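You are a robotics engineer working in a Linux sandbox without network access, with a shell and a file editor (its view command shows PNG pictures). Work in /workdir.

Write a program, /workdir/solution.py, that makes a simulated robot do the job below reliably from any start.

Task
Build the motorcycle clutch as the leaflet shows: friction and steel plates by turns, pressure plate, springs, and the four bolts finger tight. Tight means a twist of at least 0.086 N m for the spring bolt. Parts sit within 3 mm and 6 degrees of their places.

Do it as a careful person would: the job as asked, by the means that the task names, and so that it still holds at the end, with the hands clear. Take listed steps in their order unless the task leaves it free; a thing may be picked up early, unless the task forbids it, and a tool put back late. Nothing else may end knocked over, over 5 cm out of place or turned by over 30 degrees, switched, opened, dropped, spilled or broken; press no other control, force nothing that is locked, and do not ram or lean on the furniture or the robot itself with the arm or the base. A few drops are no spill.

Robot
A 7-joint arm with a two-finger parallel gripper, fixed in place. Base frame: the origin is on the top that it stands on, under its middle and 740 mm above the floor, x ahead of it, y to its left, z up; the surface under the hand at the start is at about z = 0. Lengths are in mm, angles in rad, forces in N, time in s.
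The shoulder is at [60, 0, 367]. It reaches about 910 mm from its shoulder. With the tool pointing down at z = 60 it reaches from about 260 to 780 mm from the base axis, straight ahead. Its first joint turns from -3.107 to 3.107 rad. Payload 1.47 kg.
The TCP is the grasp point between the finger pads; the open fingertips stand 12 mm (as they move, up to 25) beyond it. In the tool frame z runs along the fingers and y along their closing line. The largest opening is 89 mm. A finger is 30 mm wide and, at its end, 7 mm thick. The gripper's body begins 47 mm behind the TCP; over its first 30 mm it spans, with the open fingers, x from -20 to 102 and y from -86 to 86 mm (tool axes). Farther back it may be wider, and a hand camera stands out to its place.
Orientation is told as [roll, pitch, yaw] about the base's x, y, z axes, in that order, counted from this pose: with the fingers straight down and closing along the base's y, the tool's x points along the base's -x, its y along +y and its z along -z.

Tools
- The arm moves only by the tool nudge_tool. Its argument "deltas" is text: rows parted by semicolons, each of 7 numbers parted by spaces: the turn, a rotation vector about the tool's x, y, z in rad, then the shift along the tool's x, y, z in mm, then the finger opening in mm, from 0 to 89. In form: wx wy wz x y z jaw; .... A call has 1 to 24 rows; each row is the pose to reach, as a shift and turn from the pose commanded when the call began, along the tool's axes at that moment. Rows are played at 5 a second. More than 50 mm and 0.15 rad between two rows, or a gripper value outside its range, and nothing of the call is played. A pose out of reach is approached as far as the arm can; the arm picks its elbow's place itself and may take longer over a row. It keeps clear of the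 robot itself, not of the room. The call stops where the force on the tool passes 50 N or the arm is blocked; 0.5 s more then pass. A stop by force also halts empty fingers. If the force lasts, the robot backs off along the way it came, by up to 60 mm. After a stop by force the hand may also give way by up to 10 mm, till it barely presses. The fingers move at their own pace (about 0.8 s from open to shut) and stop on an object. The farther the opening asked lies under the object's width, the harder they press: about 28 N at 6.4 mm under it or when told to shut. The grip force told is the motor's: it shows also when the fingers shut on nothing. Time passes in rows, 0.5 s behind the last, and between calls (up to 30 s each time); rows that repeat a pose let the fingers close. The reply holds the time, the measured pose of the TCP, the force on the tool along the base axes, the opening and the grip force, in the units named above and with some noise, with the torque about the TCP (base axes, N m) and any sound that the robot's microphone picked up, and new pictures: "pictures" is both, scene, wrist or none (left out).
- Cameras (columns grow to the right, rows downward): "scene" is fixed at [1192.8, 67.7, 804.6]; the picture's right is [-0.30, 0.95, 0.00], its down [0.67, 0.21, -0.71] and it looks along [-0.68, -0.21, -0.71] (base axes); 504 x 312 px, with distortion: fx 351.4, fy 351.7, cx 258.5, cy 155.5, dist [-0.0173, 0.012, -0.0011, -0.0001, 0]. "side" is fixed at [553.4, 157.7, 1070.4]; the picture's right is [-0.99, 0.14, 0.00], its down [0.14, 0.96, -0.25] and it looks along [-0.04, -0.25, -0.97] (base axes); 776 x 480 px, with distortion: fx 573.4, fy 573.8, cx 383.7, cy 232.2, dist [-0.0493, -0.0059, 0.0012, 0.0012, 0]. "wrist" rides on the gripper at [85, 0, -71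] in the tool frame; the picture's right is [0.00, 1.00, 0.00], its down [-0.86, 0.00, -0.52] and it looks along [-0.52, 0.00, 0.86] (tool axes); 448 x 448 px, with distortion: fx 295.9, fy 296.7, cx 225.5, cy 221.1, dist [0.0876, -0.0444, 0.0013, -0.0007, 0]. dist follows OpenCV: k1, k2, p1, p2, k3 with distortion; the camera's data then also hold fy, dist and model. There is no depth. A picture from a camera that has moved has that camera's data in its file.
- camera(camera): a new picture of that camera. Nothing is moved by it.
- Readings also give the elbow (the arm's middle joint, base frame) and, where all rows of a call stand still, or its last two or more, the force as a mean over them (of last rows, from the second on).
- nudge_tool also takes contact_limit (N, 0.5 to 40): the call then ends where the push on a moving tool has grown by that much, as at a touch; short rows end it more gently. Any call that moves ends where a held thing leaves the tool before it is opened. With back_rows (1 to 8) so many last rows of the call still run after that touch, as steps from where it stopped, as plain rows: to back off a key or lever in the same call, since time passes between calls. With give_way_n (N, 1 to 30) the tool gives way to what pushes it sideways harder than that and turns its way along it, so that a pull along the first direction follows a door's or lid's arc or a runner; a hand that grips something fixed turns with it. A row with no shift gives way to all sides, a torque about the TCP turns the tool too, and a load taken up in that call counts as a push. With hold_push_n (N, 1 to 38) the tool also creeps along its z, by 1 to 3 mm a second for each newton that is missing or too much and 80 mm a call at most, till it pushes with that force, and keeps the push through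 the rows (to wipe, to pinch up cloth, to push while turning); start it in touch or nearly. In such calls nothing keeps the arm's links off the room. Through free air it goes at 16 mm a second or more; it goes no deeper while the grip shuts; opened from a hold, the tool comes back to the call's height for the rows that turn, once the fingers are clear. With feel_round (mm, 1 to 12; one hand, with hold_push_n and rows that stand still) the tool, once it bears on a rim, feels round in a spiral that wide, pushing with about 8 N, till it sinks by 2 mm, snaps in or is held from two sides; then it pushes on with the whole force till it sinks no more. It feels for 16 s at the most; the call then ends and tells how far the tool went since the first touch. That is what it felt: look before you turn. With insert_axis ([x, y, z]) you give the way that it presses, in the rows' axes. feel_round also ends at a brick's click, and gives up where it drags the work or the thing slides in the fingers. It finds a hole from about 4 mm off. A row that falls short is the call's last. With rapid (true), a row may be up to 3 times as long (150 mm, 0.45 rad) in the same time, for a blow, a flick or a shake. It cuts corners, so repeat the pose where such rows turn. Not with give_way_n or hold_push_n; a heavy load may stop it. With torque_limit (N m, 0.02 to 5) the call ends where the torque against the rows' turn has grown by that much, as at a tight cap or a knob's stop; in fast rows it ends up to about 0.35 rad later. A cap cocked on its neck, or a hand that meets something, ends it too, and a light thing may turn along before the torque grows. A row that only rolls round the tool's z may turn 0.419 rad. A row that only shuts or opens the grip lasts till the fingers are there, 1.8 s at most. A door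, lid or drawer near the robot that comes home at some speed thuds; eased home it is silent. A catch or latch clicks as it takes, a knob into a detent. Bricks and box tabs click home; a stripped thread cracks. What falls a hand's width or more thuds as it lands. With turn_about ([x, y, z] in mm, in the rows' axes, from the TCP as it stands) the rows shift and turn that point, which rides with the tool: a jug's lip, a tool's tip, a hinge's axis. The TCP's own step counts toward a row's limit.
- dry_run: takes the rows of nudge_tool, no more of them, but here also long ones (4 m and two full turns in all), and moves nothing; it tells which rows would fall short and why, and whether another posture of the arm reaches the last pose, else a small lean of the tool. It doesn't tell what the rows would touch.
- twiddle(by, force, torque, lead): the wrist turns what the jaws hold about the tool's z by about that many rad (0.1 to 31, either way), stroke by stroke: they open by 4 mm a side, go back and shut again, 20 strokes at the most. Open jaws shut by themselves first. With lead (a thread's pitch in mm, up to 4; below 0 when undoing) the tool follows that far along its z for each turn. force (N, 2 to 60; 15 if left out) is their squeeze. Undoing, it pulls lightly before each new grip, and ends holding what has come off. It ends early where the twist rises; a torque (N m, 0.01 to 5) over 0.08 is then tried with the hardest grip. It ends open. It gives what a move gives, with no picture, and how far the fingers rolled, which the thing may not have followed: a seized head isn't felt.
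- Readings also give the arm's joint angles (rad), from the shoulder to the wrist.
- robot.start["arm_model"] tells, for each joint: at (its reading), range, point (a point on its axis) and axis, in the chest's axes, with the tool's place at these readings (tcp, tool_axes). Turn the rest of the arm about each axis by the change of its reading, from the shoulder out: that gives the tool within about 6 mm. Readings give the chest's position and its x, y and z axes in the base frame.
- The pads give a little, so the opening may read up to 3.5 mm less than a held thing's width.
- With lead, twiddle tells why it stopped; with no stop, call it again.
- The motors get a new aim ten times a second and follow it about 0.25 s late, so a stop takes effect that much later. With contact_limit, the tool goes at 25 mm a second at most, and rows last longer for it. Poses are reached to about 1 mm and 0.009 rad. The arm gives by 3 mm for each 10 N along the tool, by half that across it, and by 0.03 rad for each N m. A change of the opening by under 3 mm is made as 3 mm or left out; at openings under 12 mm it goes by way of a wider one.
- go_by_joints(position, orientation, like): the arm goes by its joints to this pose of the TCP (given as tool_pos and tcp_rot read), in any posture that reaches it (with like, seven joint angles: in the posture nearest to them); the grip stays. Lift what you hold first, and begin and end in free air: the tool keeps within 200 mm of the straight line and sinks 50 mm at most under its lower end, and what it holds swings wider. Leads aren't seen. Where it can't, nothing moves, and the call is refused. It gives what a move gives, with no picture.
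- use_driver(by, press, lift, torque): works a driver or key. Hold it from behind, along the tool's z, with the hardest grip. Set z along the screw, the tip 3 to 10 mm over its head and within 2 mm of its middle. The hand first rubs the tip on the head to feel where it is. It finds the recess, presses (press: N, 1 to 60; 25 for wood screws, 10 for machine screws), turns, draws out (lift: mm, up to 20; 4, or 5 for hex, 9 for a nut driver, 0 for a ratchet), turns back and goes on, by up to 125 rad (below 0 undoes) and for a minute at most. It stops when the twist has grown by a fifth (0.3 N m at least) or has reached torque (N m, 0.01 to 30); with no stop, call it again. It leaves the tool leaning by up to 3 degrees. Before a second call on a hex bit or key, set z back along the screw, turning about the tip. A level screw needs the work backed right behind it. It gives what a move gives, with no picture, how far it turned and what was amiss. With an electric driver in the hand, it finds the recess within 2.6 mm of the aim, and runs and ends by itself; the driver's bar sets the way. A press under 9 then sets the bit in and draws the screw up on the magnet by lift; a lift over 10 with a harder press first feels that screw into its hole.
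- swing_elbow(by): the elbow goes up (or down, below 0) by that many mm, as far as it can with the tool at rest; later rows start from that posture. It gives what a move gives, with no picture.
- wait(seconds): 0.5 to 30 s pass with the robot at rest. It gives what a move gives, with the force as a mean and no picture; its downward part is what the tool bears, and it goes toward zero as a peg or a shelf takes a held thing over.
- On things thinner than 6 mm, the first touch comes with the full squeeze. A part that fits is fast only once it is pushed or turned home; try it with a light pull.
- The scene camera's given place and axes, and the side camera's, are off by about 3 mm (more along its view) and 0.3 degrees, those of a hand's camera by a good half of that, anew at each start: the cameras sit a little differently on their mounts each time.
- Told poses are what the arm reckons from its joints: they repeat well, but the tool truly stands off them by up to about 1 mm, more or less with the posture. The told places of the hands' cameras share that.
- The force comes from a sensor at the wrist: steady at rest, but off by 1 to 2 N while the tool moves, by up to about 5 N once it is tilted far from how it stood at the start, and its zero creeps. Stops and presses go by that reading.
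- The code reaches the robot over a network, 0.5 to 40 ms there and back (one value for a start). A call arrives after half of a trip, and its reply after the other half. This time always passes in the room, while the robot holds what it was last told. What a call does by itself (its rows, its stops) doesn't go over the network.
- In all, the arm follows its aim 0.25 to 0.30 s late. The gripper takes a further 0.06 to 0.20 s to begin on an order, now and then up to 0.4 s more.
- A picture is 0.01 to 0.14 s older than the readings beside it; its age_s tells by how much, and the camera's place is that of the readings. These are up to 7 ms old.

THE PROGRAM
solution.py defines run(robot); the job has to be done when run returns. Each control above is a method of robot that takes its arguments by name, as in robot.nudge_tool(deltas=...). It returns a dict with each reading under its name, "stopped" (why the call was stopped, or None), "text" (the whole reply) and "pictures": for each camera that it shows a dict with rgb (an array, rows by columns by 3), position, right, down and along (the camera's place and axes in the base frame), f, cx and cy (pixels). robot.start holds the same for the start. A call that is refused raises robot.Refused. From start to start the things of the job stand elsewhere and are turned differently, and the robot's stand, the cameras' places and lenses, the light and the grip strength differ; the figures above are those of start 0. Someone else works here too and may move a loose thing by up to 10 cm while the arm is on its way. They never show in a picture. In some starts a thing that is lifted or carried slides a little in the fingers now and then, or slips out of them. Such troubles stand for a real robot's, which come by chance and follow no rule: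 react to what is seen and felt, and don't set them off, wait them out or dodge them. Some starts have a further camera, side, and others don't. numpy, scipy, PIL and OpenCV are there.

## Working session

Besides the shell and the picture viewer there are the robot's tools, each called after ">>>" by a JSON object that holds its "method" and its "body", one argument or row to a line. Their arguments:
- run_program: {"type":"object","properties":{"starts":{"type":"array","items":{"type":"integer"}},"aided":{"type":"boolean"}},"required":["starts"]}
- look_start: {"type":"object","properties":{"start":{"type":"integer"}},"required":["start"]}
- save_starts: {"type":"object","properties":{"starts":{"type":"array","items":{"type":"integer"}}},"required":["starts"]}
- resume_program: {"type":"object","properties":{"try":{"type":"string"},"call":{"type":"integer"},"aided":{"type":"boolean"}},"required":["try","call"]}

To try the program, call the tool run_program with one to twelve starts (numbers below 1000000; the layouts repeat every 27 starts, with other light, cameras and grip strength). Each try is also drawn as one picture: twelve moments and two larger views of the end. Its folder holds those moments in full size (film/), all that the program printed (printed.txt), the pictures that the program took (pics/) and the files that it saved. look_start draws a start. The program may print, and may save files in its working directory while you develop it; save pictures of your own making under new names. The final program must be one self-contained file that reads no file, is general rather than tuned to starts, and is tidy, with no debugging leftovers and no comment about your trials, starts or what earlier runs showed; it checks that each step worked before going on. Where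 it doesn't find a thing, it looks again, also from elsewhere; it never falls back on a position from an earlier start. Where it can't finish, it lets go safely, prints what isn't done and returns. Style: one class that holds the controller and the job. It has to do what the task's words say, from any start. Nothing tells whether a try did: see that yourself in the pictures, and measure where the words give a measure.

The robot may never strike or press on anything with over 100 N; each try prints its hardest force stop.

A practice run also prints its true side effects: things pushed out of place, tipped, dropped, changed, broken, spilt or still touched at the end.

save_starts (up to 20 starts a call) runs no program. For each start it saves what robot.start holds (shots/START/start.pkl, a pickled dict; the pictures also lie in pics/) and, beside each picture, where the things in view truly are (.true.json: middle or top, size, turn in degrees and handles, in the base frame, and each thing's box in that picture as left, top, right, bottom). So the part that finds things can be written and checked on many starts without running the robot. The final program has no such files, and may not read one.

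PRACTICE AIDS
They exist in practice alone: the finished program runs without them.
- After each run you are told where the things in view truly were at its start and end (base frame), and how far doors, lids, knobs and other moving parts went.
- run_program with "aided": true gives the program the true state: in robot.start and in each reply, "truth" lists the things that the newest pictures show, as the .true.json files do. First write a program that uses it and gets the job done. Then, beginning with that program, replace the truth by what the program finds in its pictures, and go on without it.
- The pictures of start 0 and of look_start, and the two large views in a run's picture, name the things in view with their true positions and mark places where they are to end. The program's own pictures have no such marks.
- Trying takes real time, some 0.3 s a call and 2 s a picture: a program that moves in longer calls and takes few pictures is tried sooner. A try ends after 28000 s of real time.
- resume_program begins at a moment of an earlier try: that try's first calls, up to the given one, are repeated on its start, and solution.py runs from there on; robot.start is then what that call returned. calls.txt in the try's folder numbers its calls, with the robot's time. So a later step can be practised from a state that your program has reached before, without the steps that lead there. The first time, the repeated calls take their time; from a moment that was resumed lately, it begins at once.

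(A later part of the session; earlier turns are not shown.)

```bash
cd /workdir; sed -n 1,340p src/e_job.py
```

```text
# ---------------------------------------------------------------- the robot and its job

CRUISE = 135
CROSSWISE = [POSTS[k] for k in (0, 2, 1, 3)]
STEPS = [Record(kind=of_kind, seat=frame(spot)) for of_kind, spot in
         [(RINGS[k % 2], Z * (51 + 2.3 * k)) for k in range(7)] + [(PRESSURE, Z * 75.5)]
         + [(SPRING, post + 86.5 * Z) for post in CROSSWISE] + [(BOLT, post + POST_TOP * Z) for post in CROSSWISE]]
THREAD, TIGHT = 6, 0.086
# A part's height over the posts where it would meet them, the heights at which it may be let go,
# and how far over its seat it may seem to be when it is in it.
HEIGHTS = {'friction plate': Record(entry=1.5, release=(74, 92), doubt=3.5),
           'steel plate': Record(entry=1, release=(74, 92), doubt=3.5),
           'pressure plate': Record(entry=4, release=(88, 98.6), doubt=3),
           'spring': Record(entry=10.5, release=(89, 103), doubt=6),
           'bolt': Record(entry=10.6, release=(103.5, 104), doubt=2.5)}
HOPS = [0 * Z] + [carry(spin(Z * k * 2.4), X) * 0.62 * np.sqrt(k + 1) for k in range(1, 15)]


class Setback(Exception):
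    """A step did not work out."""


def without(things, *left_out):
    return [one for one in things if not any(one is other for other in left_out)]


def place_of(part):
    return part.pose[:3, 3]


def urgency(part):
    """Parts that are clearly seen come first, and before them those that lie askew or on others."""
    return part.quality + tilt(part.pose) / 4 + max(0, part.pose[2, 3] - 22) / 20


class ClutchBuilder:
    def __init__(self, robot):
        self.robot, self.arm = robot, make_arm(robot.start)
        self.mount, self.white = np.zeros(6), np.ones(3)
        self.stand = thing(STAND, frame())
        self.fixed, self.loose, self.fitted = [self.stand], [], []
        self.basket = self.bench = self.held = self.grip = self.pending = None
        self.opening, self.failed, self.todo = 89, [], list(STEPS)
        self.ready, self.setbacks, self.balks = False, 0, 0
        self.note(robot.start)

    # ------------------------------------------------------------ moving

    def note(self, reply):
        self.hand = frame(reply['tool_pos'])
        self.hand[:3, :3] = Rotation.from_euler('xyz', reply['tcp_rot']).as_matrix() * [-1, 1, -1]
        self.angles, self.width = np.array(reply['joint angles']), reply['gripper_width']

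    def call(self, control, **arguments):
        reply = getattr(self.robot, control)(**arguments)
        self.note(reply)
        if self.held and self.width < 5:
            part, self.held = thing(self.held.kind, self.hand @ self.held.pose), None
            self.miss(part)
            raise Setback(f'the {part.kind.name} slipped out of the fingers')
        return reply

    def miss(self, part):
        """Notes that a part has fallen, so that it is looked for first: under where it was last."""
        span = norm((part.pose - self.basket.pose)[:2, 3])
        part.pose[2, 3], part.quality = 85 if span < 64 else 14, 2
        self.loose.append(part)
        if span > 64:
            self.pending = None

    def nudge(self, steps, **options):
        rows = ('%.4f %.4f %.4f %.3f %.3f %.3f %.1f' % (*step[3:], *step[:3], self.opening) for step in steps)
        return self.call('nudge_tool', deltas='; '.join(rows), **options)

    def glide(self, goal, pace=30, **options):
        """Goes straight to a pose at so many mm a row; tells why it stopped short, if it did."""
        step = offset(self.hand, goal)
        rows = min(24, int(max(norm(step[:3]) / pace, norm(step[3:]) / 0.12)) + 1)
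        return self.nudge([step * (k + 1) / rows for k in range(rows)], **options)['stopped']

    def move(self, goal, pace=30, **options):
        stopped = self.glide(goal, pace, **options)
        if stopped or norm(offset(self.hand, goal)[:3]) > 5:
            raise Setback(f'a move fell short: {stopped}')

    def settle(self, goal, **options):
        """Takes up the joints' play till the fingertips are right at a pose."""
        for share in (1, 0.6, 0.5, 0.5, 0.5, 0.5):
            error = offset(self.hand @ frame(25 * Z), goal @ frame(25 * Z))
            if norm(error[:2]) < 0.45 and abs(error[2]) < 0.8 and norm(error[3:]) < 0.015:
                return
            if self.glide(moved(self.hand, share * offset(self.hand, goal)), **options):
                return

    def roll(self, angle):
        """Turns the hand about its own axis."""
        rows = int(abs(angle) / 0.4) + 1
        return self.nudge([np.r_[0, 0, 0, 0, 0, angle * (k + 1) / rows] for k in range(rows)])

    def set_opening(self, opening):
        if opening != self.opening:
            self.opening = opening
            self.nudge([np.zeros(6)] * 4)

    def things(self):
        return self.fixed + self.fitted + self.loose

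    def screens(self):
        """What may hide a loose part."""
        return [self.stand, self.basket] + self.fitted if self.basket else []

    def clearance(self, pose, opening, things, held=None):
        """The hand's least distance from things and the bench, with more asked of its upper parts."""
        points = outline(opening, held)
        margins, points = np.clip(-points[:, 2] / 12, 0, 15), carry(pose, points)
        bench = np.where(margins > 0, points[:, 2] - BOARD, 30)
        return (np.minimum(gaps(points, things), bench) - margins).min()

    def arm_is_clear(self, angles):
        joints = arm_pose(self.arm, angles)[1]
        points = np.vstack([np.linspace(joints[2], joints[4], 7), joints[6]])
        grown = points[:, None] + 60 * np.vstack([np.eye(3), -np.eye(3)])
        return gaps(grown, self.fixed).min() > 0 and grown[..., 2].min() > 30

    def posture(self, pose):
        angles = arm_angles(self.arm, pose)
        return angles if angles is not None and self.arm_is_clear(angles) else None

    def way_up(self, pose, opening, things, held=None):
        """A pose above everything on the bench with a free straight way from this one, or None."""
        rise = CRUISE - carry(pose, outline(opening, held))[:, 2].min()
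        if rise <= 0:
            return pose
        outward = (pose[:3, 3] - self.arm.points[0]) * [1, 1, 0]
        outward /= norm(outward)
        back = -pose[:3, 2] / max(-pose[2, 2], 0.6)
        for way in (Z, back * [1, 1, 0] + Z, Z + 0.8 * outward, Z - 0.6 * outward):
            steps = [frame(way * rise * share) @ pose for share in (0.1, 0.25, 0.45, 0.7, 1)]
            if (all(self.clearance(step, opening, things, held) > 0.5 for step in steps)
                    and self.posture(steps[-1]) is not None):
                return steps[-1]
        return None

    def swing(self, goal):
        """Goes by the joints between two poses in free air, over a higher one if need be."""
        end, things = self.posture(goal), self.things() + [self.bench] * self.ready
        if end is None:
            raise Setback('a pose is out of reach')

        def room(angles):
            pose = arm_pose(self.arm, angles)[0]
            return self.clearance(pose, self.width, things, self.held) if self.arm_is_clear(angles) else -20

        def surcharge(option, _):
            legs = zip([self.angles] + option.stops, option.stops)
            return 2 * max(0, enough - min(room(step) for a, b in legs for step in np.linspace(a, b, 12)[1:]))

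        enough = min(15, room(self.angles), room(end))
        ways = [Record(cost=10 * lift, stops=[(self.angles + end) / 2 - lift * np.eye(7)[1], end])
                for lift in (0.15, 0.3, 0.5)]
        for angles in cheapest([Record(cost=0, stops=[end])] + ways, surcharge).stops:
            self.take_posture(angles)

    def take_posture(self, angles, splits=2):
        pose = arm_pose(self.arm, angles)[0]
        turn = Rotation.from_matrix(pose[:3, :3] * [-1, 1, -1]).as_euler('xyz')
        try:
            stopped = self.call('go_by_joints', position=pose[:3, 3].tolist(), orientation=turn.tolist(),
                                like=angles.tolist())['stopped']
        except self.robot.Refused:
            if not splits:
                raise
            self.take_posture((self.angles + angles) / 2, splits - 1)
            self.take_posture(angles, splits - 1)
        else:
            if stopped:
                raise Setback(f'a move fell short: {stopped}')

    def rise(self):
        """Takes the hand up into free air."""
        pose = self.way_up(self.hand, self.width, self.things(), self.held)
        if pose is not self.hand:
            self.move(frame(Z * 100) @ self.hand if pose is None else pose)

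    def travel(self, goal):
        """Goes up, over and down to a pose."""
        above = self.way_up(goal, self.width, self.things(), self.held)
        if above is None:
            raise Setback('there is no free way')
        self.rise()
        self.swing(above)
        if above is not goal:
            self.move(goal)

    def awkwardness(self, pose):
        """How far the hand is turned from its easiest way, with its camera on the far side."""
        azimuth = heading(pose[:3, 3] - self.arm.points[0])
        return abs((heading(pose[:3, 1]) - azimuth + 3 * pi / 2) % (2 * pi) - pi)

    # ------------------------------------------------------------ looking

    def look(self):
        reply = self.nudge([np.zeros(6)], pictures='wrist')
        return make_view(reply['pictures']['wrist'], self.hand, self.width, self.mount, self.white)

    def look_at(self, target, range_, slant, unlike=(), yaws=np.arange(12) * pi / 6):
        """Takes a picture of a spot, slanted by about that much and from a side unlike earlier views."""
        things, options = self.things(), []
        for yaw, lean in product(yaws, (-0.15, 0.1, 0.3, 0.55, 0.7, 0.85, 1.0)):
            pose = view_pose(target, range_, yaw, lean)
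            gaze = pose[:3, :3] @ GAZE
            cost = 10 * abs(abs(lean - 0.55) - slant) + norm(offset(self.hand, pose)[3:]) + 2 * abs(lean)
            cost += sum(30 * max(0, 0.75 - norm(gaze + towards(view, target))) for view in unlike)
            options.append(Record(pose=pose, cost=cost))

        def surcharge(option, _):
            eye = Record(pose=option.pose @ frame(CAMERA))
            blind = hidden(eye, target + 14 * np.array([X, -X, Y, -Y]), self.screens()).mean()
            angles = self.posture(option.pose) if self.clearance(option.pose, 89, things) > 4 else None
            if angles is None or self.way_up(option.pose, 89, things) is None:
                return np.inf
            return 25 * blind + arm_strain(angles)

        option = cheapest(options, surcharge)
        if option is None:
            raise Setback('there is no place to look from')
        self.rise()
        self.set_opening(89)
        self.travel(option.pose)
        return self.look()

    def locate_basket(self):
        """Finds the basket from high above, and with it the boards and racks that surround it."""
        self.glide(frame(Z * max(0, 400 - self.hand[2, 3])) @ self.hand)
        self.call('swing_elbow', by=300)
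        for reach, azimuth in product((520, 700), (0, -0.5, 0.5)):
            basket = find_basket(self.look_at(carry(spin(Z * azimuth), X * reach), 560, 0, yaws=[azimuth + pi]))
            if basket and basket.quality > 0.3:
                view = self.look_at(place_of(basket), 520, 0)
                basket = find_basket(view)
                if basket and basket.quality > 0.35:
                    break
        else:
            raise Setback('the basket is not to be seen')
        hub = np.median(sample(view.rgb, project(view, carry(basket.pose, arc(16, 70, 24)[:, :3]))), 0)
        self.white = self.white * hub / hub[1]
        view = self.look()
        self.basket, self.bench = basket, thing(GROUND, find_front(view, basket))
        self.fixed += [basket, thing(LEAFLET, self.bench.pose)]
        return view

    def feel_height(self, azimuth):
        """Touches a post with the shut fingers, which ties what is seen to the fingertips."""
        self.set_opening(0)
        top = carry(self.basket.pose, POSTS[0] + POST_TOP * Z)
        pose = grasp_pose(top, carry(spin(Z * azimuth), -Y), Z, 0 * Z, 0, -8, 0)
        self.travel(pose)
        if not self.glide(frame(-14 * Z) @ pose, 1, contact_limit=1.5):
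            raise Setback('the basket is not to be felt')
        self.basket.pose[2, 3] = self.hand[2, 3] - fingertip(0) - POST_TOP
        self.move(frame(35 * Z) @ pose)
        self.set_opening(89)

    def calibrate_camera(self, first):
        views, spot = [first], place_of(self.basket) + 60 * Z
        azimuth = heading(spot - self.arm.points[0])
        self.feel_height(azimuth)
        for turn, lean, range_ in ((0, 0.5, 260), (0, 0.05, 180), (1.4, 0.1, 195), (2.6, 0, 210),
                                   (-1.4, 0.1, 195), (-2.6, 0, 210)):
            pose = view_pose(spot, range_, azimuth + pi + turn, lean)
            if self.posture(pose) is not None and self.clearance(pose, 89, self.fixed) > 4:
                self.travel(pose)
                views.append(self.look())
        basket, self.mount = calibrate(self.basket, views)
        if basket.quality < 0.45:
            raise Setback('the views of the basket do not agree')
        self.bench.pose = basket.pose @ spin(Z * offset(self.basket.pose, self.bench.pose)[5])
        self.basket.pose = basket.pose
        self.fixed.append(thing(RACKS, self.bench.pose))

    def survey(self, kinds, wide=False):
        """Looks over the bench and notes the loose parts of these kinds."""
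        if wide:
            spots = [(0, 0, 85), *product((-330, -110, 110, 330), (-60, 60, 190), [14])]
        else:
            spots = [(-260, 60, 18), (260, 60, 18)] if kinds is PLATES else [(-110, 180, 14), (110, 180, 14)]
        self.loose = [part for part in self.loose if part.kind not in kinds]
        for spot in carry(self.bench.pose, spots):
            self.take_stock([self.look_at(spot, 400 if kinds is PLATES else 300, 0.3 * wide)], kinds, spot[2])

    def take_stock(self, views, kinds, z):
        """Adds the loose parts that some views show at about a height to those that are known."""
        others = self.screens()
        if kinds is PLATES:
            found = [part for part in find_plates(views, PLATES, z, others) if part.quality > 0.27]
        else:
            found = [fit_small(of_kind, spot, views, others)
                     for of_kind in kinds for spot in tinted_spots(views[0], of_kind, z, others)
                     if self.on_bench(spot)]
            found = [part for part in found if part.quality > 0.17 and self.is_free(part)]
        for part in found:
            same = [known for known in self.loose if norm((known.pose - part.pose)[:2, 3]) < 14]
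            if all(part.quality > known.quality for known in same):
                self.loose = without(self.loose, *same) + [part]

    def is_free(self, part):
        """Whether a small part can be where it seems: not sunk into the basket or the bench."""
        return gaps(place_of(part)[None], [self.bench, *self.screens()])[0] > 3.5

    def on_bench(self, spot):
        along, out, _ = carry(inv(self.bench.pose), spot)
        plates = [part.pose[:2, 3] for part in self.loose if part.kind in PLATES]
        return abs(along) < 480 and -130 < out < 270 and all(norm(spot[:2] - middle) > 66 for middle in plates)

    def inspect(self, part):
        """Looks closely at a known part and at what is around it; None if it is not there."""
        spot, small, others = place_of(part), part.kind in SMALL, self.screens()
        views = [self.look_at(spot, 190 if small else 260, 0.45 if small else 0.2)]
        self.loose = without(self.loose, part)
        if small:
            views.append(self.look_at(spot, 190, 0.45, views))
            self.loose = [other for other in self.loose if other.kind in PLATES or norm(place_of(other) - spot) > 55]
            for of_kind in SMALL:
                for blot in (blot for view in views for blot in tinted_spots(view, of_kind, spot[2], others)):
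                    if norm(blot - spot) < 60 and gaps(blot[None], self.loose)[0] > 3:
                        found = fit_small(of_kind, blot, views, others)
                        if found.quality > 0.22 and self.is_free(found) and gaps(found.pose[None, :3, 3], self.loose)[0] > 0:
                            self.loose.append(found)
        else:
            found = refine(search(part, views, [8, 8, 6, 0.1, 0.1, 0.15], others), views, LYING, others)
            if found.quality > 0.35:
                self.loose.append(found)
        found = [other for other in self.loose if other.kind is part.kind and norm(place_of(other) - spot) < 25]
        if not found:
            views = [self.look_at(spot, 300 if small else 380, 0.3, views)]
            for z in {spot[2], 14}:
                self.take_stock(views, SMALL if small else PLATES, z)
        return min(found, key=lambda other: norm(place_of(other) - spot), default=None)
```

```bash
cd /workdir; sed -n 340,670p src/e_job.py
```

```text
        return min(found, key=lambda other: norm(place_of(other) - spot), default=None)

    def find(self, of_kind):
        """The next loose part of a kind, freshly seen."""
        kinds = SMALL if of_kind in SMALL else PLATES
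        for wide in (None, False, True):
            if wide is not None:
                self.survey(kinds, wide)
            for _ in range(6):
                known = [part for part in self.loose if part.kind is of_kind]
                part = known and self.inspect(max(known, key=urgency))
                if part:
                    return part
        raise Setback(f'no {of_kind.name} is to be seen')

    # ------------------------------------------------------------ planning

    def plan_release(self, held, width, budget=np.inf):
        """The step that a held part is to serve, and where the hand lets it go: as low as there is room."""
        of_kind, things = held.kind, self.fixed + self.fitted
        steps = [step for step in self.todo if step.kind is of_kind] if of_kind in SMALL else self.todo[:1]
        turns = of_kind.order if of_kind in PLATES else 24
        rises = np.arange(*HEIGHTS[of_kind.name].release, 1.5) - steps[0].seat[2, 3]
        flips = (0, pi) if of_kind is SPRING else (pi * (of_kind in RINGS and held.pose[2, 2] > 0),)
        options = []
        for (rank, step), k, flip in product(enumerate(steps), range(turns), flips):
            seat = step.seat @ spin(Z * 2 * pi * k / turns) @ spin(X * flip)
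            pose = self.basket.pose @ seat @ inv(held.pose)
            if pose[2, 2] < -0.25:
                options.append(Record(cost=1.5 * self.awkwardness(pose) + rank, step=step, seat=seat, pose=pose))

        def surcharge(option, _):
            if option.cost > budget:
                return np.inf
            for rise in rises:
                pose = frame(Z * rise) @ option.pose
                room = min(self.clearance(pose, opening, things) for opening in (width, width + 7))
                if room > 0.8:
                    break
            else:
                return np.inf
            angles, option.rise = self.posture(pose), rise
            over = frame(Z * (125 - option.seat[2, 3])) @ option.pose
            if angles is None or self.way_up(over, width, things) is None:
                return np.inf
            return arm_strain(angles) + (rise - rises[0]) / 3 + max(0, 2.5 - room)

        return cheapest(options, surcharge)

    def plan_grasp(self, part, for_seat):
        """The best way to take a part, either so that it can be seated or only to move it."""
        things, options = without(self.things(), part), grasps(part)
        for option in options:
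            option.cost += self.awkwardness(option.pose)
            option.cost += sum(8 for pose in self.failed if norm(offset(pose, option.pose) / [30, 30, 30, .5, .5, .5]) < 1)

        def surcharge(option, budget):
            if self.posture(option.pose) is None:
                return np.inf
            backs = np.arange(0, option.depth - option.least + 0.1, 0.5)
            tips = np.vstack([outline(opening) for opening in (option.opening, option.width)])
            tips = tips[tips[:, 2] > 12] - backs[:, None, None] * Z
            free = gaps(carry(option.pose, tips), [self.bench]).min(1)
            if free[-1] < 0:
                return np.inf
            back = backs[np.argmax(free >= 0)]
            pose = option.pose = option.pose @ frame(-Z * back)
            option.touch, option.depth = free[0] < 1, option.depth - back
            room = min(self.clearance(pose @ frame(-Z * out), option.opening, things) for out in (0, 12, 30, 60))
            cost = back + 1.5 * max(0, 4 - room)
            if room < 0.5 or cost > budget:
                return np.inf
            held, angles = thing(part.kind, inv(pose) @ part.pose), self.posture(pose)
            if (angles is None or self.way_up(pose @ frame(-Z * 60), option.opening, things) is None
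                    or self.way_up(frame(Z * 16) @ pose, option.width, things, held) is None):
                return np.inf
            cost += arm_strain(angles)
            if not for_seat:
                return cost
            release = self.plan_release(held, option.width, 2 * (budget - cost))
            return cost + release.total / 2 if release else np.inf

        return cheapest(options, surcharge)

    # ------------------------------------------------------------ handling

    def pick(self, part, plan):
        """Closes in on a part by sight, grips it and lifts it."""
        self.failed.append(plan.pose)
        hold, others = inv(plan.pose) @ part.pose, self.screens()
        self.rise()
        self.set_opening(plan.opening)
        self.travel(plan.pose @ frame(-Z * 60))
        for back in (25, 8):
            view = self.look()
            seen = track(part, [view], [3, 3, 3, 0, 0, 0], others)
            if seen.quality < 0.15:
                raise Setback(f'the {part.kind.name} has moved')
            part.pose = seen.pose
            goal = frame((part.pose - plan.pose @ hold)[:3, 3]) @ plan.pose
            self.move(goal @ frame(-Z * back), 15, contact_limit=6)
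        self.settle(goal @ frame(-Z * 8))
        self.glide(goal @ frame(Z * 2 * plan.touch), 1.5, contact_limit=2)
        held, self.grip = thing(part.kind, inv(self.hand) @ part.pose), self.hand
        held.pose[1, 3] = hold[1, 3]
        self.set_opening(0)
        if abs(self.width - plan.width) > 3:
            raise Setback(f'the fingers missed the {part.kind.name}')
        self.held, self.loose, self.balks = held, without(self.loose, part), 0
        self.move(frame(Z * 16) @ self.hand, 8)

    def measure_held(self, view):
        """Finds the part in the fingers, where it may have slid."""
        part = thing(self.held.kind, view.hand @ self.held.pose)
        seen = track(part, [view], [4, 4, 4, 0.1, 0.1, 0.1])
        self.held = thing(seen.kind, inv(view.hand) @ seen.pose)
        self.held.quality = seen.quality
        return seen

    def sight_basket(self, view, *others):
        """The basket's pose as it seems from the arm's present posture; a level view tells no depth."""
        pose = refine(self.basket, [view], [1.5, 1.5, 1, 0.001, 0.001, 0.005], self.fitted + list(others)).pose
        gaze = view.pose[:3, 2]
        return frame(gaze * (gaze @ (self.basket.pose - pose)[:3, 3]) * (gaze[2] > -0.5)) @ pose

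    def aim(self, seat):
        """Sights the held part and the basket in one picture; gives the hand's pose with the part seated."""
        view = self.look()
        part = self.measure_held(view)
        return self.sight_basket(view, part) @ seat @ inv(self.held.pose)

    def release(self):
        self.held = None
        self.set_opening(self.width + 7)
        self.move(self.hand @ frame(-Z * 12), 6)
        self.move(frame(Z * 20) @ self.hand, 10)

    def place(self):
        """Brings the held part over its seat, lowers it as far as the fingers can go and lets it go."""
        of_kind = self.held.kind
        self.measure_held(self.look())
        plan = self.balks < 2 and self.plan_release(self.held, self.width)
        if not plan:
            self.set_down()
            raise Setback(f'the {of_kind.name} has to be taken anew')
        self.pending = Record(step=plan.step, tight=False)
        above = POST_TOP + HEIGHTS[of_kind.name].entry - plan.seat[2, 3]
        self.travel(frame(Z * (above + 22)) @ plan.pose)
        self.move(frame(Z * (above + 5)) @ self.aim(plan.seat), 10, contact_limit=5)
        goal = self.aim(plan.seat)
        if of_kind in RINGS:
            self.move(frame(Z * (plan.rise + 5)) @ goal, 5, contact_limit=4)
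            if not self.glide(frame(Z * plan.rise) @ goal, 2, contact_limit=3):
                self.settle(frame(Z * plan.rise) @ goal, contact_limit=3)
        else:
            self.feel_in(goal, above, plan.rise - 2 * (of_kind is BOLT))
        self.release()

    def feel_in(self, goal, above, rise):
        """Lowers the held part onto the posts; where it meets a rim, tries again a little to the side."""
        for hop in HOPS:
            pose = frame(hop) @ goal
            self.settle(frame(Z * (above + 2)) @ pose)
            self.glide(frame(Z * rise) @ pose, 1.5, contact_limit=2.5)
            if (self.hand - goal)[2, 3] < above - 2:
                return
            self.move(frame(Z * 3) @ self.hand)
        raise Setback(f'the {self.held.kind.name} does not go in')

    def set_down(self):
        """Lays the held part on a free place of the boards, the way it was taken up."""
        of_kind, things, self.pending = self.held.kind, self.things(), None
        rows, level = ((140, -20), 16) if of_kind in RINGS else ((60,), BOARD)
        options = []
        for along, out, k in product((-340, -260, -185, 185, 260, 340), rows, range(12)):
            pose = spin(Z * k * pi / 6) @ self.grip
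            part = pose @ self.held.pose
            lowest = carry(pose, outline(self.width, self.held))[:, 2].min()
            pose = frame([*(carry(self.bench.pose, [along, out, 0]) - part[:3, 3])[:2], level + 5 - lowest]) @ pose
            options.append(Record(pose=pose, cost=self.awkwardness(pose) + abs(norm(pose[:2, 3]) - 500) / 40))

        def surcharge(option, _):
            angles = self.posture(option.pose)
            crowd = [norm(place_of(part) - (option.pose @ self.held.pose)[:3, 3]) for part in self.loose]
            if angles is None or self.way_up(option.pose, self.width, things, self.held) is None:
                return np.inf
            return arm_strain(angles) + sum(max(0, 130 - span) for span in crowd)

        self.travel(cheapest(options, surcharge).pose)
        self.glide(frame(-Z * 16) @ self.hand, 1.5, contact_limit=2)
        self.loose.append(thing(of_kind, self.hand @ self.held.pose))
        self.release()

    def run_down(self, bolt):
        """Turns a bolt that stands in a post down to its seat; gives the hand's pose on its head."""
        way = carry(spin(Z * heading(place_of(bolt) - self.arm.points[0])), -Y)
        pose = grasp_pose(place_of(bolt) + 11 * Z, way, Z, 0 * Z, 0, 7.5, 14)
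        self.rise()
        self.set_opening(24)
        self.travel(frame(Z * 25) @ pose)
        pose = self.sight_basket(self.look(), bolt) @ inv(self.basket.pose) @ pose
        lowest = self.basket.pose[2, 3] + POST_TOP + 3.5 + fingertip(14)
        for _ in range(6):
            self.glide(pose @ spin(Z * offset(pose, self.hand)[5]), 3, contact_limit=3)
            reply = self.call('twiddle', by=13, force=15, torque=0.12, lead=1.0)
            self.opening = self.width
            pose[2, 3] = max(lowest, pose[2, 3] - reply['fingers rolled'] / (2 * pi))
            if self.width < 5:
                raise Setback('the fingers lost the bolt')
            if reply['stopped']:
                return pose
        raise Setback('the bolt does not take its thread')

    def tighten(self, bolt):
        """Runs a bolt down, then turns it on in small steps till the wrist feels a firm twist."""
        pose = self.run_down(bolt)
        self.set_opening(24)
        self.roll(-2 - self.angles[6])
        self.settle(pose @ spin(Z * offset(pose, self.hand)[5]), contact_limit=3)
        rest = self.nudge([np.zeros(6)] * 2)['torque'][2]
        self.set_opening(0)
        twists, twist = [0], 0
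        while len(twists) < 25 and twist < 1.65 * TIGHT:
            twists.append(self.roll(0.18)['torque'][2] - rest)
            twist = max(twist, np.mean(twists[-2:]))
        self.release()
        if twist < 1.25 * TIGHT:
            raise Setback('the bolt does not get tight')

    # ------------------------------------------------------------ the job

    def sight_fitted(self, step):
        """Where a part that was let go over its seat has come to rest; None if it is not there."""
        seat, others, views = self.basket.pose @ step.seat, self.screens(), []
        play = 0.6 if step.kind in SMALL else 1.5
        slack = np.array([play, play, 4, 0.06, 0.06, pi / step.kind.order * (step.kind is not SPRING)])
        for _ in range(3):
            view = self.look_at(seat[:3, 3], 170 if step.kind in SMALL else 210, 0.5, views)
            view.pose = self.basket.pose @ inv(self.sight_basket(view)) @ view.pose
            views.append(view)
            guesses = [search(thing(step.kind, frame(Z * rise) @ seat), views, slack, others, 200)
                       for rise in range(0, 29, 7)]
            part = refine(best_of(guesses), views, slack / 2, others)
            if part.quality > 0.25 and (len(views) > 1 or self.is_seated(part, step, THREAD * (step.kind is BOLT))):
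                return part
        return None

    def is_seated(self, part, step, play=0):
        x, y, z = (part.pose - self.basket.pose @ step.seat)[:3, 3]
        return np.hypot(x, y) < 2.5 and -3 < z < HEIGHTS[part.kind.name].doubt + play and tilt(part.pose) < (0.2 if part.kind in SMALL else 0.06)

    def prepare(self):
        self.fixed, self.basket, self.mount = [self.stand], None, np.zeros(6)
        self.calibrate_camera(self.locate_basket())
        self.ready = True
        self.survey(PLATES)
        self.survey(SMALL)

    def fetch(self):
        """Takes up the next part."""
        part = self.find(self.todo[0].kind)
        plan = self.plan_grasp(part, True) or self.plan_grasp(part, False)
        if plan is None:
            self.loose = without(self.loose, part)
            raise Setback(f'there is no way to take the {part.kind.name}')
        self.pick(part, plan)

    def finish(self):
        """Makes sure that the part last let go is in its seat, and tightens it if it is a bolt."""
        step = self.pending.step
        part, seat = self.sight_fitted(step), self.basket.pose @ step.seat
        if step.kind is BOLT and not self.pending.tight and part and self.is_seated(part, step, THREAD):
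            self.tighten(thing(BOLT, frame(Z * (part.pose - seat)[2, 3]) @ seat))
            self.pending.tight = True
            return
        self.pending = None
        if not (part and self.is_seated(part, step)):
            if part:
                self.loose.append(part)
            else:
                self.miss(thing(step.kind, seat))
            raise Setback(f'the {step.kind.name} is not in its seat')
        self.fitted.append(thing(step.kind, seat))
        self.loose = [other for other in self.loose if other.quality < 2]
        self.todo, self.failed, self.setbacks = without(self.todo, step), [], 0

    def advance(self):
        if not self.held and self.opening == 0:
            self.set_opening(self.width + 7)
        if not self.ready:
            self.prepare()
        elif self.held:
            self.place()
        elif self.pending:
            self.finish()
        else:
            self.fetch()

    def withdraw(self):
        """Lets go of what the hand holds and takes it clear."""
        if self.held:
            self.set_down()
        elif self.opening == 0:
            self.release()
        self.rise()

    def build(self):
        troubles = (Setback, self.robot.Refused)
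        while self.todo and self.setbacks < 8:
            try:
                self.advance()
            except troubles as trouble:
                print(f'Setback: {trouble}.')
                self.setbacks, self.balks = self.setbacks + 1, self.balks + 1
        try:
            self.withdraw()
        except troubles as trouble:
            print(f'The hand is not clear: {trouble}.')
        if self.todo:
            print('Not fitted:', ', '.join(step.kind.name for step in self.todo))
        else:
            print('The clutch is built.')


def run(robot):
    ClutchBuilder(robot).build()
```

```bash
cd /workdir; ls dev runs; cat dev/tail.py dev/lib.py dev/hook_resume.py dev/t17.py dev/ctx dev/lg dev/mk dev/ed.py; nproc; free -g; df -h /workdir
```

```text
dev:
base.py
cal.pkl
cal3.npy
cam.py
ctx
e1.py
e2.py
e3.py
e4.py
e5.py
e6.py
e7.py
e8.py
ed.py
fitb.py
hook_resume.py
lg
lib.py
mk
mont.py
ovg.py
pk.py
plan_all.py
resume.txt
slides.py
t1.py
t10.py
t11.py
t12.py
t13.py
t14.py
t15.py
t16.py
t17.py
t18.py
t2.py
t3.py
t4.py
t5.py
t6.py
t7.py
t8.py
t9.py
tail.py
vis0.py

runs:
003_start3
004_start3
005_start3
006_start3
007_start3
008_start3
009_start1
009_start10
009_start13
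009_start17
009_start20
009_start22
009_start23
009_start26
009_start3
009_start4
009_start5
009_start8
010_start3
011_start3
012_start2
013_start2
014_start2
015_start2
016_start2
017_start2
018_start2
019_start2
019_start7
020_start2
021_start2
022_start2
023_start2
024_start2
025_start2
026_start2
027_start27
027_start28
028_start28
028_start31
028_start35
028_start47


# ---- development logging
import pickle as _pk, time as _t, traceback as _tb, os as _os, sys as _sys
np.set_printoptions(precision=1, suppress=True, linewidth=200)
_C = open('c.txt', 'w', buffering=1); _L = open('log.txt', 'w', buffering=1); _S = Record(n=0, calls=0, t0=_t.time(), t=0, truth=None, depth=0)
def log(*a): print('%4d %5.0f' % (_S.calls, _S.t), '  ' * _S.depth, *a, file=_L)
def _f(x):
    if isinstance(x, np.ndarray) and x.shape == (4, 4):
        return '<%.1f %.1f %.1f|y%.0f t%.1f>' % (*x[:3, 3], np.degrees(heading(x[:3, 1])) - 90, np.degrees(tilt(x)))
    if isinstance(x, Record):
        if hasattr(x, 'kind') and hasattr(x, 'seat'): return 'step'
        if hasattr(x, 'kind'): return '%s%sq%.2f' % (x.kind.name[:3], _f(x.pose), x.quality)
        if hasattr(x, 'told'): return 'v%d' % x.n
        if hasattr(x, 'name'): return x.name
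        return '{' + ' '.join('%s=%s' % (k, _f(v)) for k, v in vars(x).items()) + '}'
    if isinstance(x, (list, tuple)): return '[' + ' '.join(map(_f, x)) + ']'
    if isinstance(x, float): return '%.2f' % x
    return str(x)
class _Robot:
    def __init__(s, r): s.r = r; s.start = r.start; s.Refused = r.Refused
    def __getattr__(s, name):
        def call(**kw):
            _S.calls += 1
            try: d = getattr(s.r, name)(**kw)
            except Exception as e: log('REFUSED', name, e); raise
            _S.t = d.get('t', _S.t); _S.truth = d.get('truth', _S.truth); _S.last = d
            _print(_S.calls, _sys._getframe(3).f_code.co_name, _sys._getframe(4).f_code.co_name, name, (kw.get('deltas') or '').split(';')[-1], {k: v for k, v in kw.items() if k not in ('deltas', 'like', 'orientation')}, '->', d.get('tool_pos'), d.get('tcp_rot'), 'F', d.get('contact_force'), 'w', d.get('gripper_width'), d.get('stopped'), file=_C)
            if d.get('stopped') or name == 'twiddle' or 'sound' in d.get('text', '') or 'heard' in d.get('text', ''):
                log('*', name, (d.get('stopped') or '')[:60], d.get('tool_pos'), 'F', d.get('contact_force'), 'w', d.get('gripper_width'), {k: v for k, v in d.items() if k not in _KEYS and not k.startswith('stop')} or '')
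            if name == 'go_by_joints' and abs(np.array(d['joint angles']) - kw['like']).max() > .3: log('POSTURE', np.round(kw['like'], 2).tolist(), d['joint angles'])
            return d
        return call
_KEYS = ['t', 'tool_pos', 'tcp_rot', 'contact_force', 'torque', 'gripper_width', 'grip_force', 'joint angles', 'elbow', 'chest position', 'chest axes', 'stopped', 'text', 'pictures', 'truth', 'mean force', "joints allow a turn about the tool's z of"]
def _wrap(name, after=None):
    f = getattr(ClutchBuilder, name)
    def g(self, *a, **k):
        t = _t.process_time(); _S.depth += 1
        try: r = f(self, *a, **k)
        except Exception as e:
            _S.depth -= 1; log(name, 'RAISED', repr(e)); raise
        _S.depth -= 1
        if name == 'plan_release' and _sys._getframe(1).f_code.co_name == 'surcharge': return r
        log(name, '' if r is None else 'step' if name == 'place' else _f(r), _f(after(self)) if after else '', '(%.0fs)' % (_t.process_time() - t) if _t.process_time() - t > 3 else '')
        return r
    setattr(ClutchBuilder, name, g)
_look = ClutchBuilder.look
def _look2(self):
    v = _look(self); _S.n += 1; v.n = _S.n
    _pk.dump(dict(pic=_S.last['pictures']['wrist'], hand=self.hand, jaw=self.width, mount=self.mount, white=self.white, truth=_S.last.get('truth'), by=_sys._getframe(1).f_code.co_name,
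                  call=_S.calls, things=[(t.kind.name, t.pose.copy()) for t in self.things()], held=self.held and (self.held.kind.name, self.held.pose.copy())), open('v%03d.pkl' % _S.n, 'wb'))
    return v
ClutchBuilder.look = _look2
def _err(self):
    if not _S.truth or not self.held: return ''
    p = (self.hand @ self.held.pose)[:3, 3]; T = _S.truth['things'] if isinstance(_S.truth, dict) else _S.truth
    t = min(T, key=lambda t: norm(t['centre'] - p)); return 'true-est %s tilt %s' % (t['centre'] - p, t['tilt'])
for _n, _a in dict(locate_basket=lambda s: [s.basket, s.bench], calibrate_camera=lambda s: [s.basket, s.mount * [1, 1, 1, 1e3, 1e3, 1e3]], survey=lambda s: s.loose,
                   inspect=None, plan_grasp=None, plan_release=None, pick=lambda s: [s.width, s.held, s.angles], measure_held=lambda s: [s.held, s.width, 'v%d' % _S.n, _err(s)],
                   place=lambda s: [s.hand, getattr(s, 'short', 0), s.angles], tighten=lambda s: _S.tw, sight_fitted=lambda s: 'v%d' % _S.n, feel_in=lambda s: s.hand, set_down=lambda s: s.hand,  recover=None, let_go=None).items():
    if hasattr(ClutchBuilder, _n): _wrap(_n, _a)
_fit = ClutchBuilder.advance
def _fit2(self):
    if self.ready and not self.held and not self.pending: log('=====', self.todo[0].kind.name, len(self.fitted))
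    _pk.dump({k: v for k, v in vars(self).items() if k not in ('robot',)}, open('state%d.pkl' % _S.calls, 'wb'))
    return _fit(self)
ClutchBuilder.advance = _fit2
_roll = ClutchBuilder.roll
def _roll2(self, a):
    r = _roll(self, a); _S.tw = getattr(_S, 'tw', []) + [r['torque'][2]] if abs(a - .18) < .01 else []; return r
ClutchBuilder.roll = _roll2
_print = print
def print(*a, **k):
    if 'file' not in k: log('PRINT', *a); a = [str(x)[:60] for x in a]
    _print(*a, **k)
def run(robot):
    b = ClutchBuilder(_Robot(robot))
    try:
        if _os.path.exists('/workdir/dev/hook.py'): globals()['b'] = b; exec(open('/workdir/dev/hook.py').read(), globals())
        else: b.build()
    except Exception:
        _tb.print_exc(file=_L); _print('CRASH', _tb.format_exc()[-150:])
    _print('fitted', len(b.fitted), 'real', round(_t.time() - _S.t0))
def restore(b, f):
    st = _pk.load(open(f, 'rb'))
    K = {k.name: k for k in (BASKET, FRICTION, STEEL, PRESSURE, SPRING, BOLT, STAND, RACKS, GROUND, LEAFLET)}
    for k in st:
        if k not in ('hand', 'angles', 'width'): setattr(b, k, st[k])
    for t in b.fixed + b.fitted + b.loose + b.todo + [b.bench] + ([b.held] if b.held else []): t.kind = K[t.kind.name]
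import glob, pickle, json, os, time
src=''.join(open(f).read() for f in sorted(glob.glob('/workdir/src/*.py')))
exec(compile(src,'src','exec'))
np.set_printoptions(precision=2,suppress=True,linewidth=170)
def pose_of(d):
    T=np.eye(4); T[:3,:3]=d['R']; T[:3,3]=d['p']; return T
def old_view(f,mount=np.zeros(6),white=np.ones(3)):
    d=pickle.load(open(f,'rb')); v=make_view(d['pic'],pose_of(d),d.get('jaw',89),mount,white); v.d=d; return v
def draw(view,parts,size=None,sc=3,others=(),layer=None):
    im=np.clip(view.rgb if layer is None else np.dstack([view.layers[layer]*2.5]*3),0,255).astype(np.uint8)
    im=(im*(0.6+0.4*view.free[...,None])).astype(np.uint8)
    im=cv2.resize(im,None,fx=sc,fy=sc,interpolation=cv2.INTER_CUBIC)
    for p in parts:
        e=visible_edges(p,view,others)
        if len(e):
            for u in edge_pixels(view,p.pose,e)[0]: cv2.circle(im,tuple(np.round((u+.5)*sc-.5).astype(int)),1 if sc>1.5 else 0,(255,0,0),-1)
    if size:
        c=project(view,parts[0].pose[:3,3]+(70*Z if parts[0].kind is BASKET else 0))*sc
        im=cv2.getRectSubPix(im,(int(size*sc),int(size*sc)),tuple(np.clip(c,0,447*sc).tolist()))
    return im
def label(im,t):
    cv2.putText(im,t,(3,14),0,0.45,(255,255,0),1); return im
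def sheet(ims,cols,out='v/m.png'):
    H=max(i.shape[0] for i in ims); W=max(i.shape[1] for i in ims)
    ims=[cv2.copyMakeBorder(i,0,H-i.shape[0],0,W-i.shape[1],0) for i in ims]
    while len(ims)%cols: ims.append(ims[0]*0)
    cv2.imwrite(out,np.vstack([np.hstack(ims[i:i+cols]) for i in range(0,len(ims),cols)])[:,:,::-1])
def truth(s):
    T={}
    for f in glob.glob(f'/workdir/shots/{s%27}/pics/*.true.json'):
        for t in json.load(open(f))['things']: T[(t['name'],tuple(t['centre']))]=t
    return list(T.values())
STARTS=[1,3,4,5,8,10,13,17,20,22,23,26]
def residuals(part,views,groups,others=(),reach=2):
    """mean signed residual (mm, along the in-plane outward normal of the edge) per group"""
    out={}
    for v in views:
        e=visible_edges(part,v,others)
        if len(e)<5: continue
        px,n=edge_pixels(v,part.pose,e); q,w=nearest_edges(v.layers[part.kind.layer],px,n,reach)
        r=((q-px)*n).sum(1)
        for name,(sel,dirn) in groups.items():
            k=sel(e)&(w>.5); d=dirn(e)
            g=((project(v,carry(part.pose,e[:,:3]+d*.1))-px)*n).sum(1)*10
            k&=abs(g)>0.6*abs(g).max()
            out.setdefault(name,[]).extend((r[k]/g[k]).tolist())
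    return out
rad=lambda e: e[:,:3]*[1,1,0]/norm(e[:,:2],axis=1,keepdims=True)
rr=lambda e: norm(e[:,:2],axis=1)
def report(R):
    for k,v in R.items():
        if len(v): print('%-10s n=%4d q25 %.2f med %.2f q75 %.2f'%(k,len(v),*np.percentile(v,[25,50,75])))
KINDS={k.name:k for k in (BASKET,FRICTION,STEEL,PRESSURE,SPRING,BOLT,STAND,RACKS,GROUND,LEAFLET)}
def load_state(f):
    b=ClutchBuilder.__new__(ClutchBuilder); vars(b).update(pickle.load(open(f,'rb')))
    for t in b.fixed+b.fitted+b.loose+getattr(b,'todo',[])+[b.bench]+([b.held] if b.held else []): t.kind=KINDS[t.kind.name]
    return b
def load_view(f):
    d=pickle.load(open(f,'rb')); v=make_view(d['pic'],d['hand'],d['jaw'],d['mount'],d['white']); v.d=d
    v.things=[thing(KINDS[n],p) for n,p in d['things']]; v.held=d['held'] and thing(KINDS[d['held'][0]],d['hand']@d['held'][1]); return v
def F(x):
    if isinstance(x,np.ndarray): return '<%.1f %.1f %.1f|y%.0f t%.1f>' % (*x[:3, 3], np.degrees(heading(x[:3, 1])) - 90, np.degrees(tilt(x)))
    return '%s%sq%.2f' % (x.kind.name[:3], F(x.pose), x.quality)
import glob
cfg=open('/workdir/dev/resume.txt').read().split()
restore(b,glob.glob('/workdir/runs/%s*/state%s.pkl'%tuple(cfg[:2]))[0])
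b.build()
exec(open('/workdir/dev/lib.py').read())
import sys
ims=[]
for k in sys.argv[2:]:
    v=load_view(glob.glob('runs/%s*/v%03d.pkl'%(sys.argv[1],int(k)))[0])
    ps=[t for t in v.things if t.kind.edges is not None]+([v.held] if v.held else [])
    ims.append(label(draw(v,ps,sc=1.4),'%s %s'%(k,v.d['by'])))
sheet(ims,min(3,len(ims)))
#!/bin/sh
# context round each setback: dev/ctx RUN before after
/workdir/dev/lg $1 ${4:-190} | grep -B${2:-6} -A${3:-4} PRINT
#!/bin/sh
# print log of run N (prefix), cut
cat /workdir/runs/$1*/log.txt | grep -v '^  File\|^    [a-z~^]' | cut -c1-${2:-230}
#!/bin/sh
cd /workdir; cat src/*.py dev/tail.py > solution.py; python3 -m py_compile solution.py
class Ed:
    def __init__(s,p): s.p='/workdir/'+p; s.s=open(s.p).read()
    def rep(s,a,b):
        assert s.s.count(a)==1,(s.s.count(a),a)
        s.s=s.s.replace(a,b)
    def between(s,a,b,new):
        assert s.s.count(a)==1,(s.s.count(a),a)
        i=s.s.index(a); j=s.s.index(b,i+1) if b else len(s.s)
        s.s=s.s[:i]+new+s.s[j:]
    def __enter__(s): return s
    def __exit__(s,t,*a):
        if t is None: open(s.p,'w').write(s.s)
2
               total        used        free      shared  buff/cache   available
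Mem:               3           0           3           0           0           3
Swap:              0           0           0
Filesystem      Size  Used Avail Use% Mounted on
/dev/vda        252G  3.0G   79G   4% /
```

```bash
cd /workdir; dev/ctx 028_start47 10 6 170 | head -80
```

```text
 129   189  ===== steel plate 3
 130   191    POSTURE [0.83, -0.02, -0.02, 2.54, -0.43, 0.75, 2.19] [0.422, -0.017, 0.389, 2.539, -0.419, 0.752, 2.187]
 131   192  inspect ste<342.0 231.3 18.8|y0 t0.2>q0.65  
 131   192  plan_grasp {cost=0.03 least=0.50 depth=4.00 width=17 opening=23 pose=<308.1 264.9 39.8|y-135 t0.2> touch=False total=3.66}  
 133   198    POSTURE [0.82, -0.02, -0.0, 2.63, -0.0, 0.54, 0.03] [0.464, -0.028, 0.358, 2.628, 0.017, 0.538, 0.017]
 141   209  pick  [17.20 ste<-0.1 47.7 21.3|y-135 t0.1>q0.00 [ 0.6  0.4  0.2  2.6 -0.3  0.2  0.3]] 
 142   210    measure_held ste<341.8 231.7 33.7|y0 t0.1>q0.57 [ste<0.2 47.7 21.4|y-135 t0.0>q0.57 17.20 v38 true-est [ 0.2 -0.7 -1.7] tilt 0] 
 142   210    plan_release {cost=0.95 step=step seat=<0.0 0.0 57.9|y-225 t0.0> pose=<512.0 -67.4 79.5|y-225 t0.0> rise=31.10 total=7.01}  
 144   213    * go_by_joints the held thing left the tool; the commanded pose is now the  [508.7, -35.5, 161.1] F [0.2, -1.8, 0.0] w 0.0 
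 144   213  place RAISED Setback('the steel plate slipped out of the fingers')
 144   213  PRINT Setback: the steel plate slipped out of the fingers.
 150   223  sight_fitted ste<478.8 -100.5 56.5|y-226 t1.5>q0.47 v40 
 150   223  ===== friction plate 4
 152   227  inspect fri<704.8 -356.1 18.7|y-0 t0.3>q0.63  
 152   227  plan_grasp {cost=1.27 least=0.50 depth=4.00 width=21 opening=27 pose=<668.0 -319.0 39.7|y-135 t0.3> touch=False total=2.85}  
 165   243  pick  [21.10 fri<-0.1 52.2 20.5|y-135 t0.6>q0.00 [-0.5  1.1  0.   1.1 -0.   0.9 -1.3]] 
 166   244    measure_held fri<704.6 -355.0 34.0|y0 t0.2>q0.62 [fri<0.3 51.7 21.4|y-135 t0.5>q0.62 21.10 v44 true-est [ 0.4  0.  -1. ] tilt 0] 
--
 444   618  inspect bol<712.3 -6.6 10.1|y52 t71.0>q0.34  
 444   618  plan_grasp   (4s)
 444   618  plan_grasp {cost=3.28 least=1.50 depth=5.50 width=19 opening=25 pose=<710.5 -9.1 29.5|y-128 t25.8> touch=True total=4.55}  
 454   638    * nudge_tool stopped in row 7: the force on the tool changed by as much a [710.4, -9.2, 29.0] F [0.1, -0.6, 0.0] w 25.2 
 456   641  pick  [18.80 bol<-5.8 -0.0 18.4|y-179 t45.4>q0.00 [-0.3  0.9  0.2  1.6  0.5  0.4 -1.5]] 
 457   642    measure_held bol<711.4 -6.9 25.7|y52 t71.2>q0.38 [bol<-5.9 -0.5 18.5|y-179 t45.5>q0.38 18.80 v105 true-est [ 0.6  0.9 -0.7] tilt 110] 
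 457   642    plan_release   
 461   649      * nudge_tool stopped in row 5: the force on the tool changed by as much a [388.5, 69.8, 35.5] F [0.2, -0.3, -0.8] w 18.8 
 464   653    set_down  <383.9 68.3 66.3|y-158 t25.5> 
 464   653  place RAISED Setback('the bolt has to be taken anew')
 464   653  PRINT Setback: the bolt has to be taken anew.
 464   653  ===== bolt 12
 474   668  inspect bol<600.1 3.3 17.4|y68 t0.6>q0.49  
 474   668  plan_grasp {cost=0.39 least=4 depth=7.00 width=14 opening=20 pose=<600.4 3.4 46.5|y-202 t0.6> touch=False total=0.40}  
 488   687  pick  [12.00 bol<0.3 0.0 29.1|y-270 t0.3>q0.00 [-0.   0.7  0.   1.9 -0.   0.6  0.4]] 
 489   688    measure_held bol<600.0 3.2 33.3|y68 t0.4>q0.23 [bol<0.1 0.2 29.0|y-270 t0.2>q0.23 12.00 v110 true-est [ 0.  -0.2 -0.3] tilt 1] 
 489   688    plan_release {cost=0.01 step=step seat=<19.1 19.1 97.0|y-60 t0.0> pose=<451.7 -101.1 126.2|y-195 t0.2> rise=6.50 total=0.01}  
--
 719  1453      * nudge_tool stopped in row 6: the force on the tool changed by as much a [482.3, -129.1, 133.0] F [0.2, -0.4, -0.1] w 12.0 
 719  1453    feel_in  <482.3 -129.1 133.0|y-195 t10.7> 
 722  1456  place  [<484.3 -129.7 164.6|y-195 t10.7> 0 [-0.3  0.3 -0.   2.1 -0.   0.9 -0. ]] 
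 725  1461  sight_fitted bol<478.4 -128.4 103.0|y-223 t0.9>q0.39 v146 
 731  1517    * twiddle  [478.7, -128.3, 128.7] F [-0.3, -0.6, -0.3] w 18.8 {'fingers rolled': 13.003, 'strokes': 6}
 733  1567    * twiddle  [479.3, -128.5, 128.3] F [0.3, -0.4, -0.3] w 18.8 {'fingers rolled': 13.003, 'strokes': 6}
 735  1617    * twiddle  [478.7, -128.6, 125.3] F [0.0, -0.6, -0.2] w 18.8 {'fingers rolled': 13.003, 'strokes': 6}
 737  1630    * twiddle the twist at the wrist rose to the torque asked for [478.8, -128.8, 126.0] F [0.3, -0.4, -0.2] w 18.8 {'fingers rolled': 0.297, 'strokes': 2}
 748  1644  tighten  [-0.06 0.11 0.12 0.25] 
 752  1648  sight_fitted bol<479.0 -128.1 98.3|y-219 t0.8>q0.40 v148 
 752  1648  PRINT The clutch is built.
```

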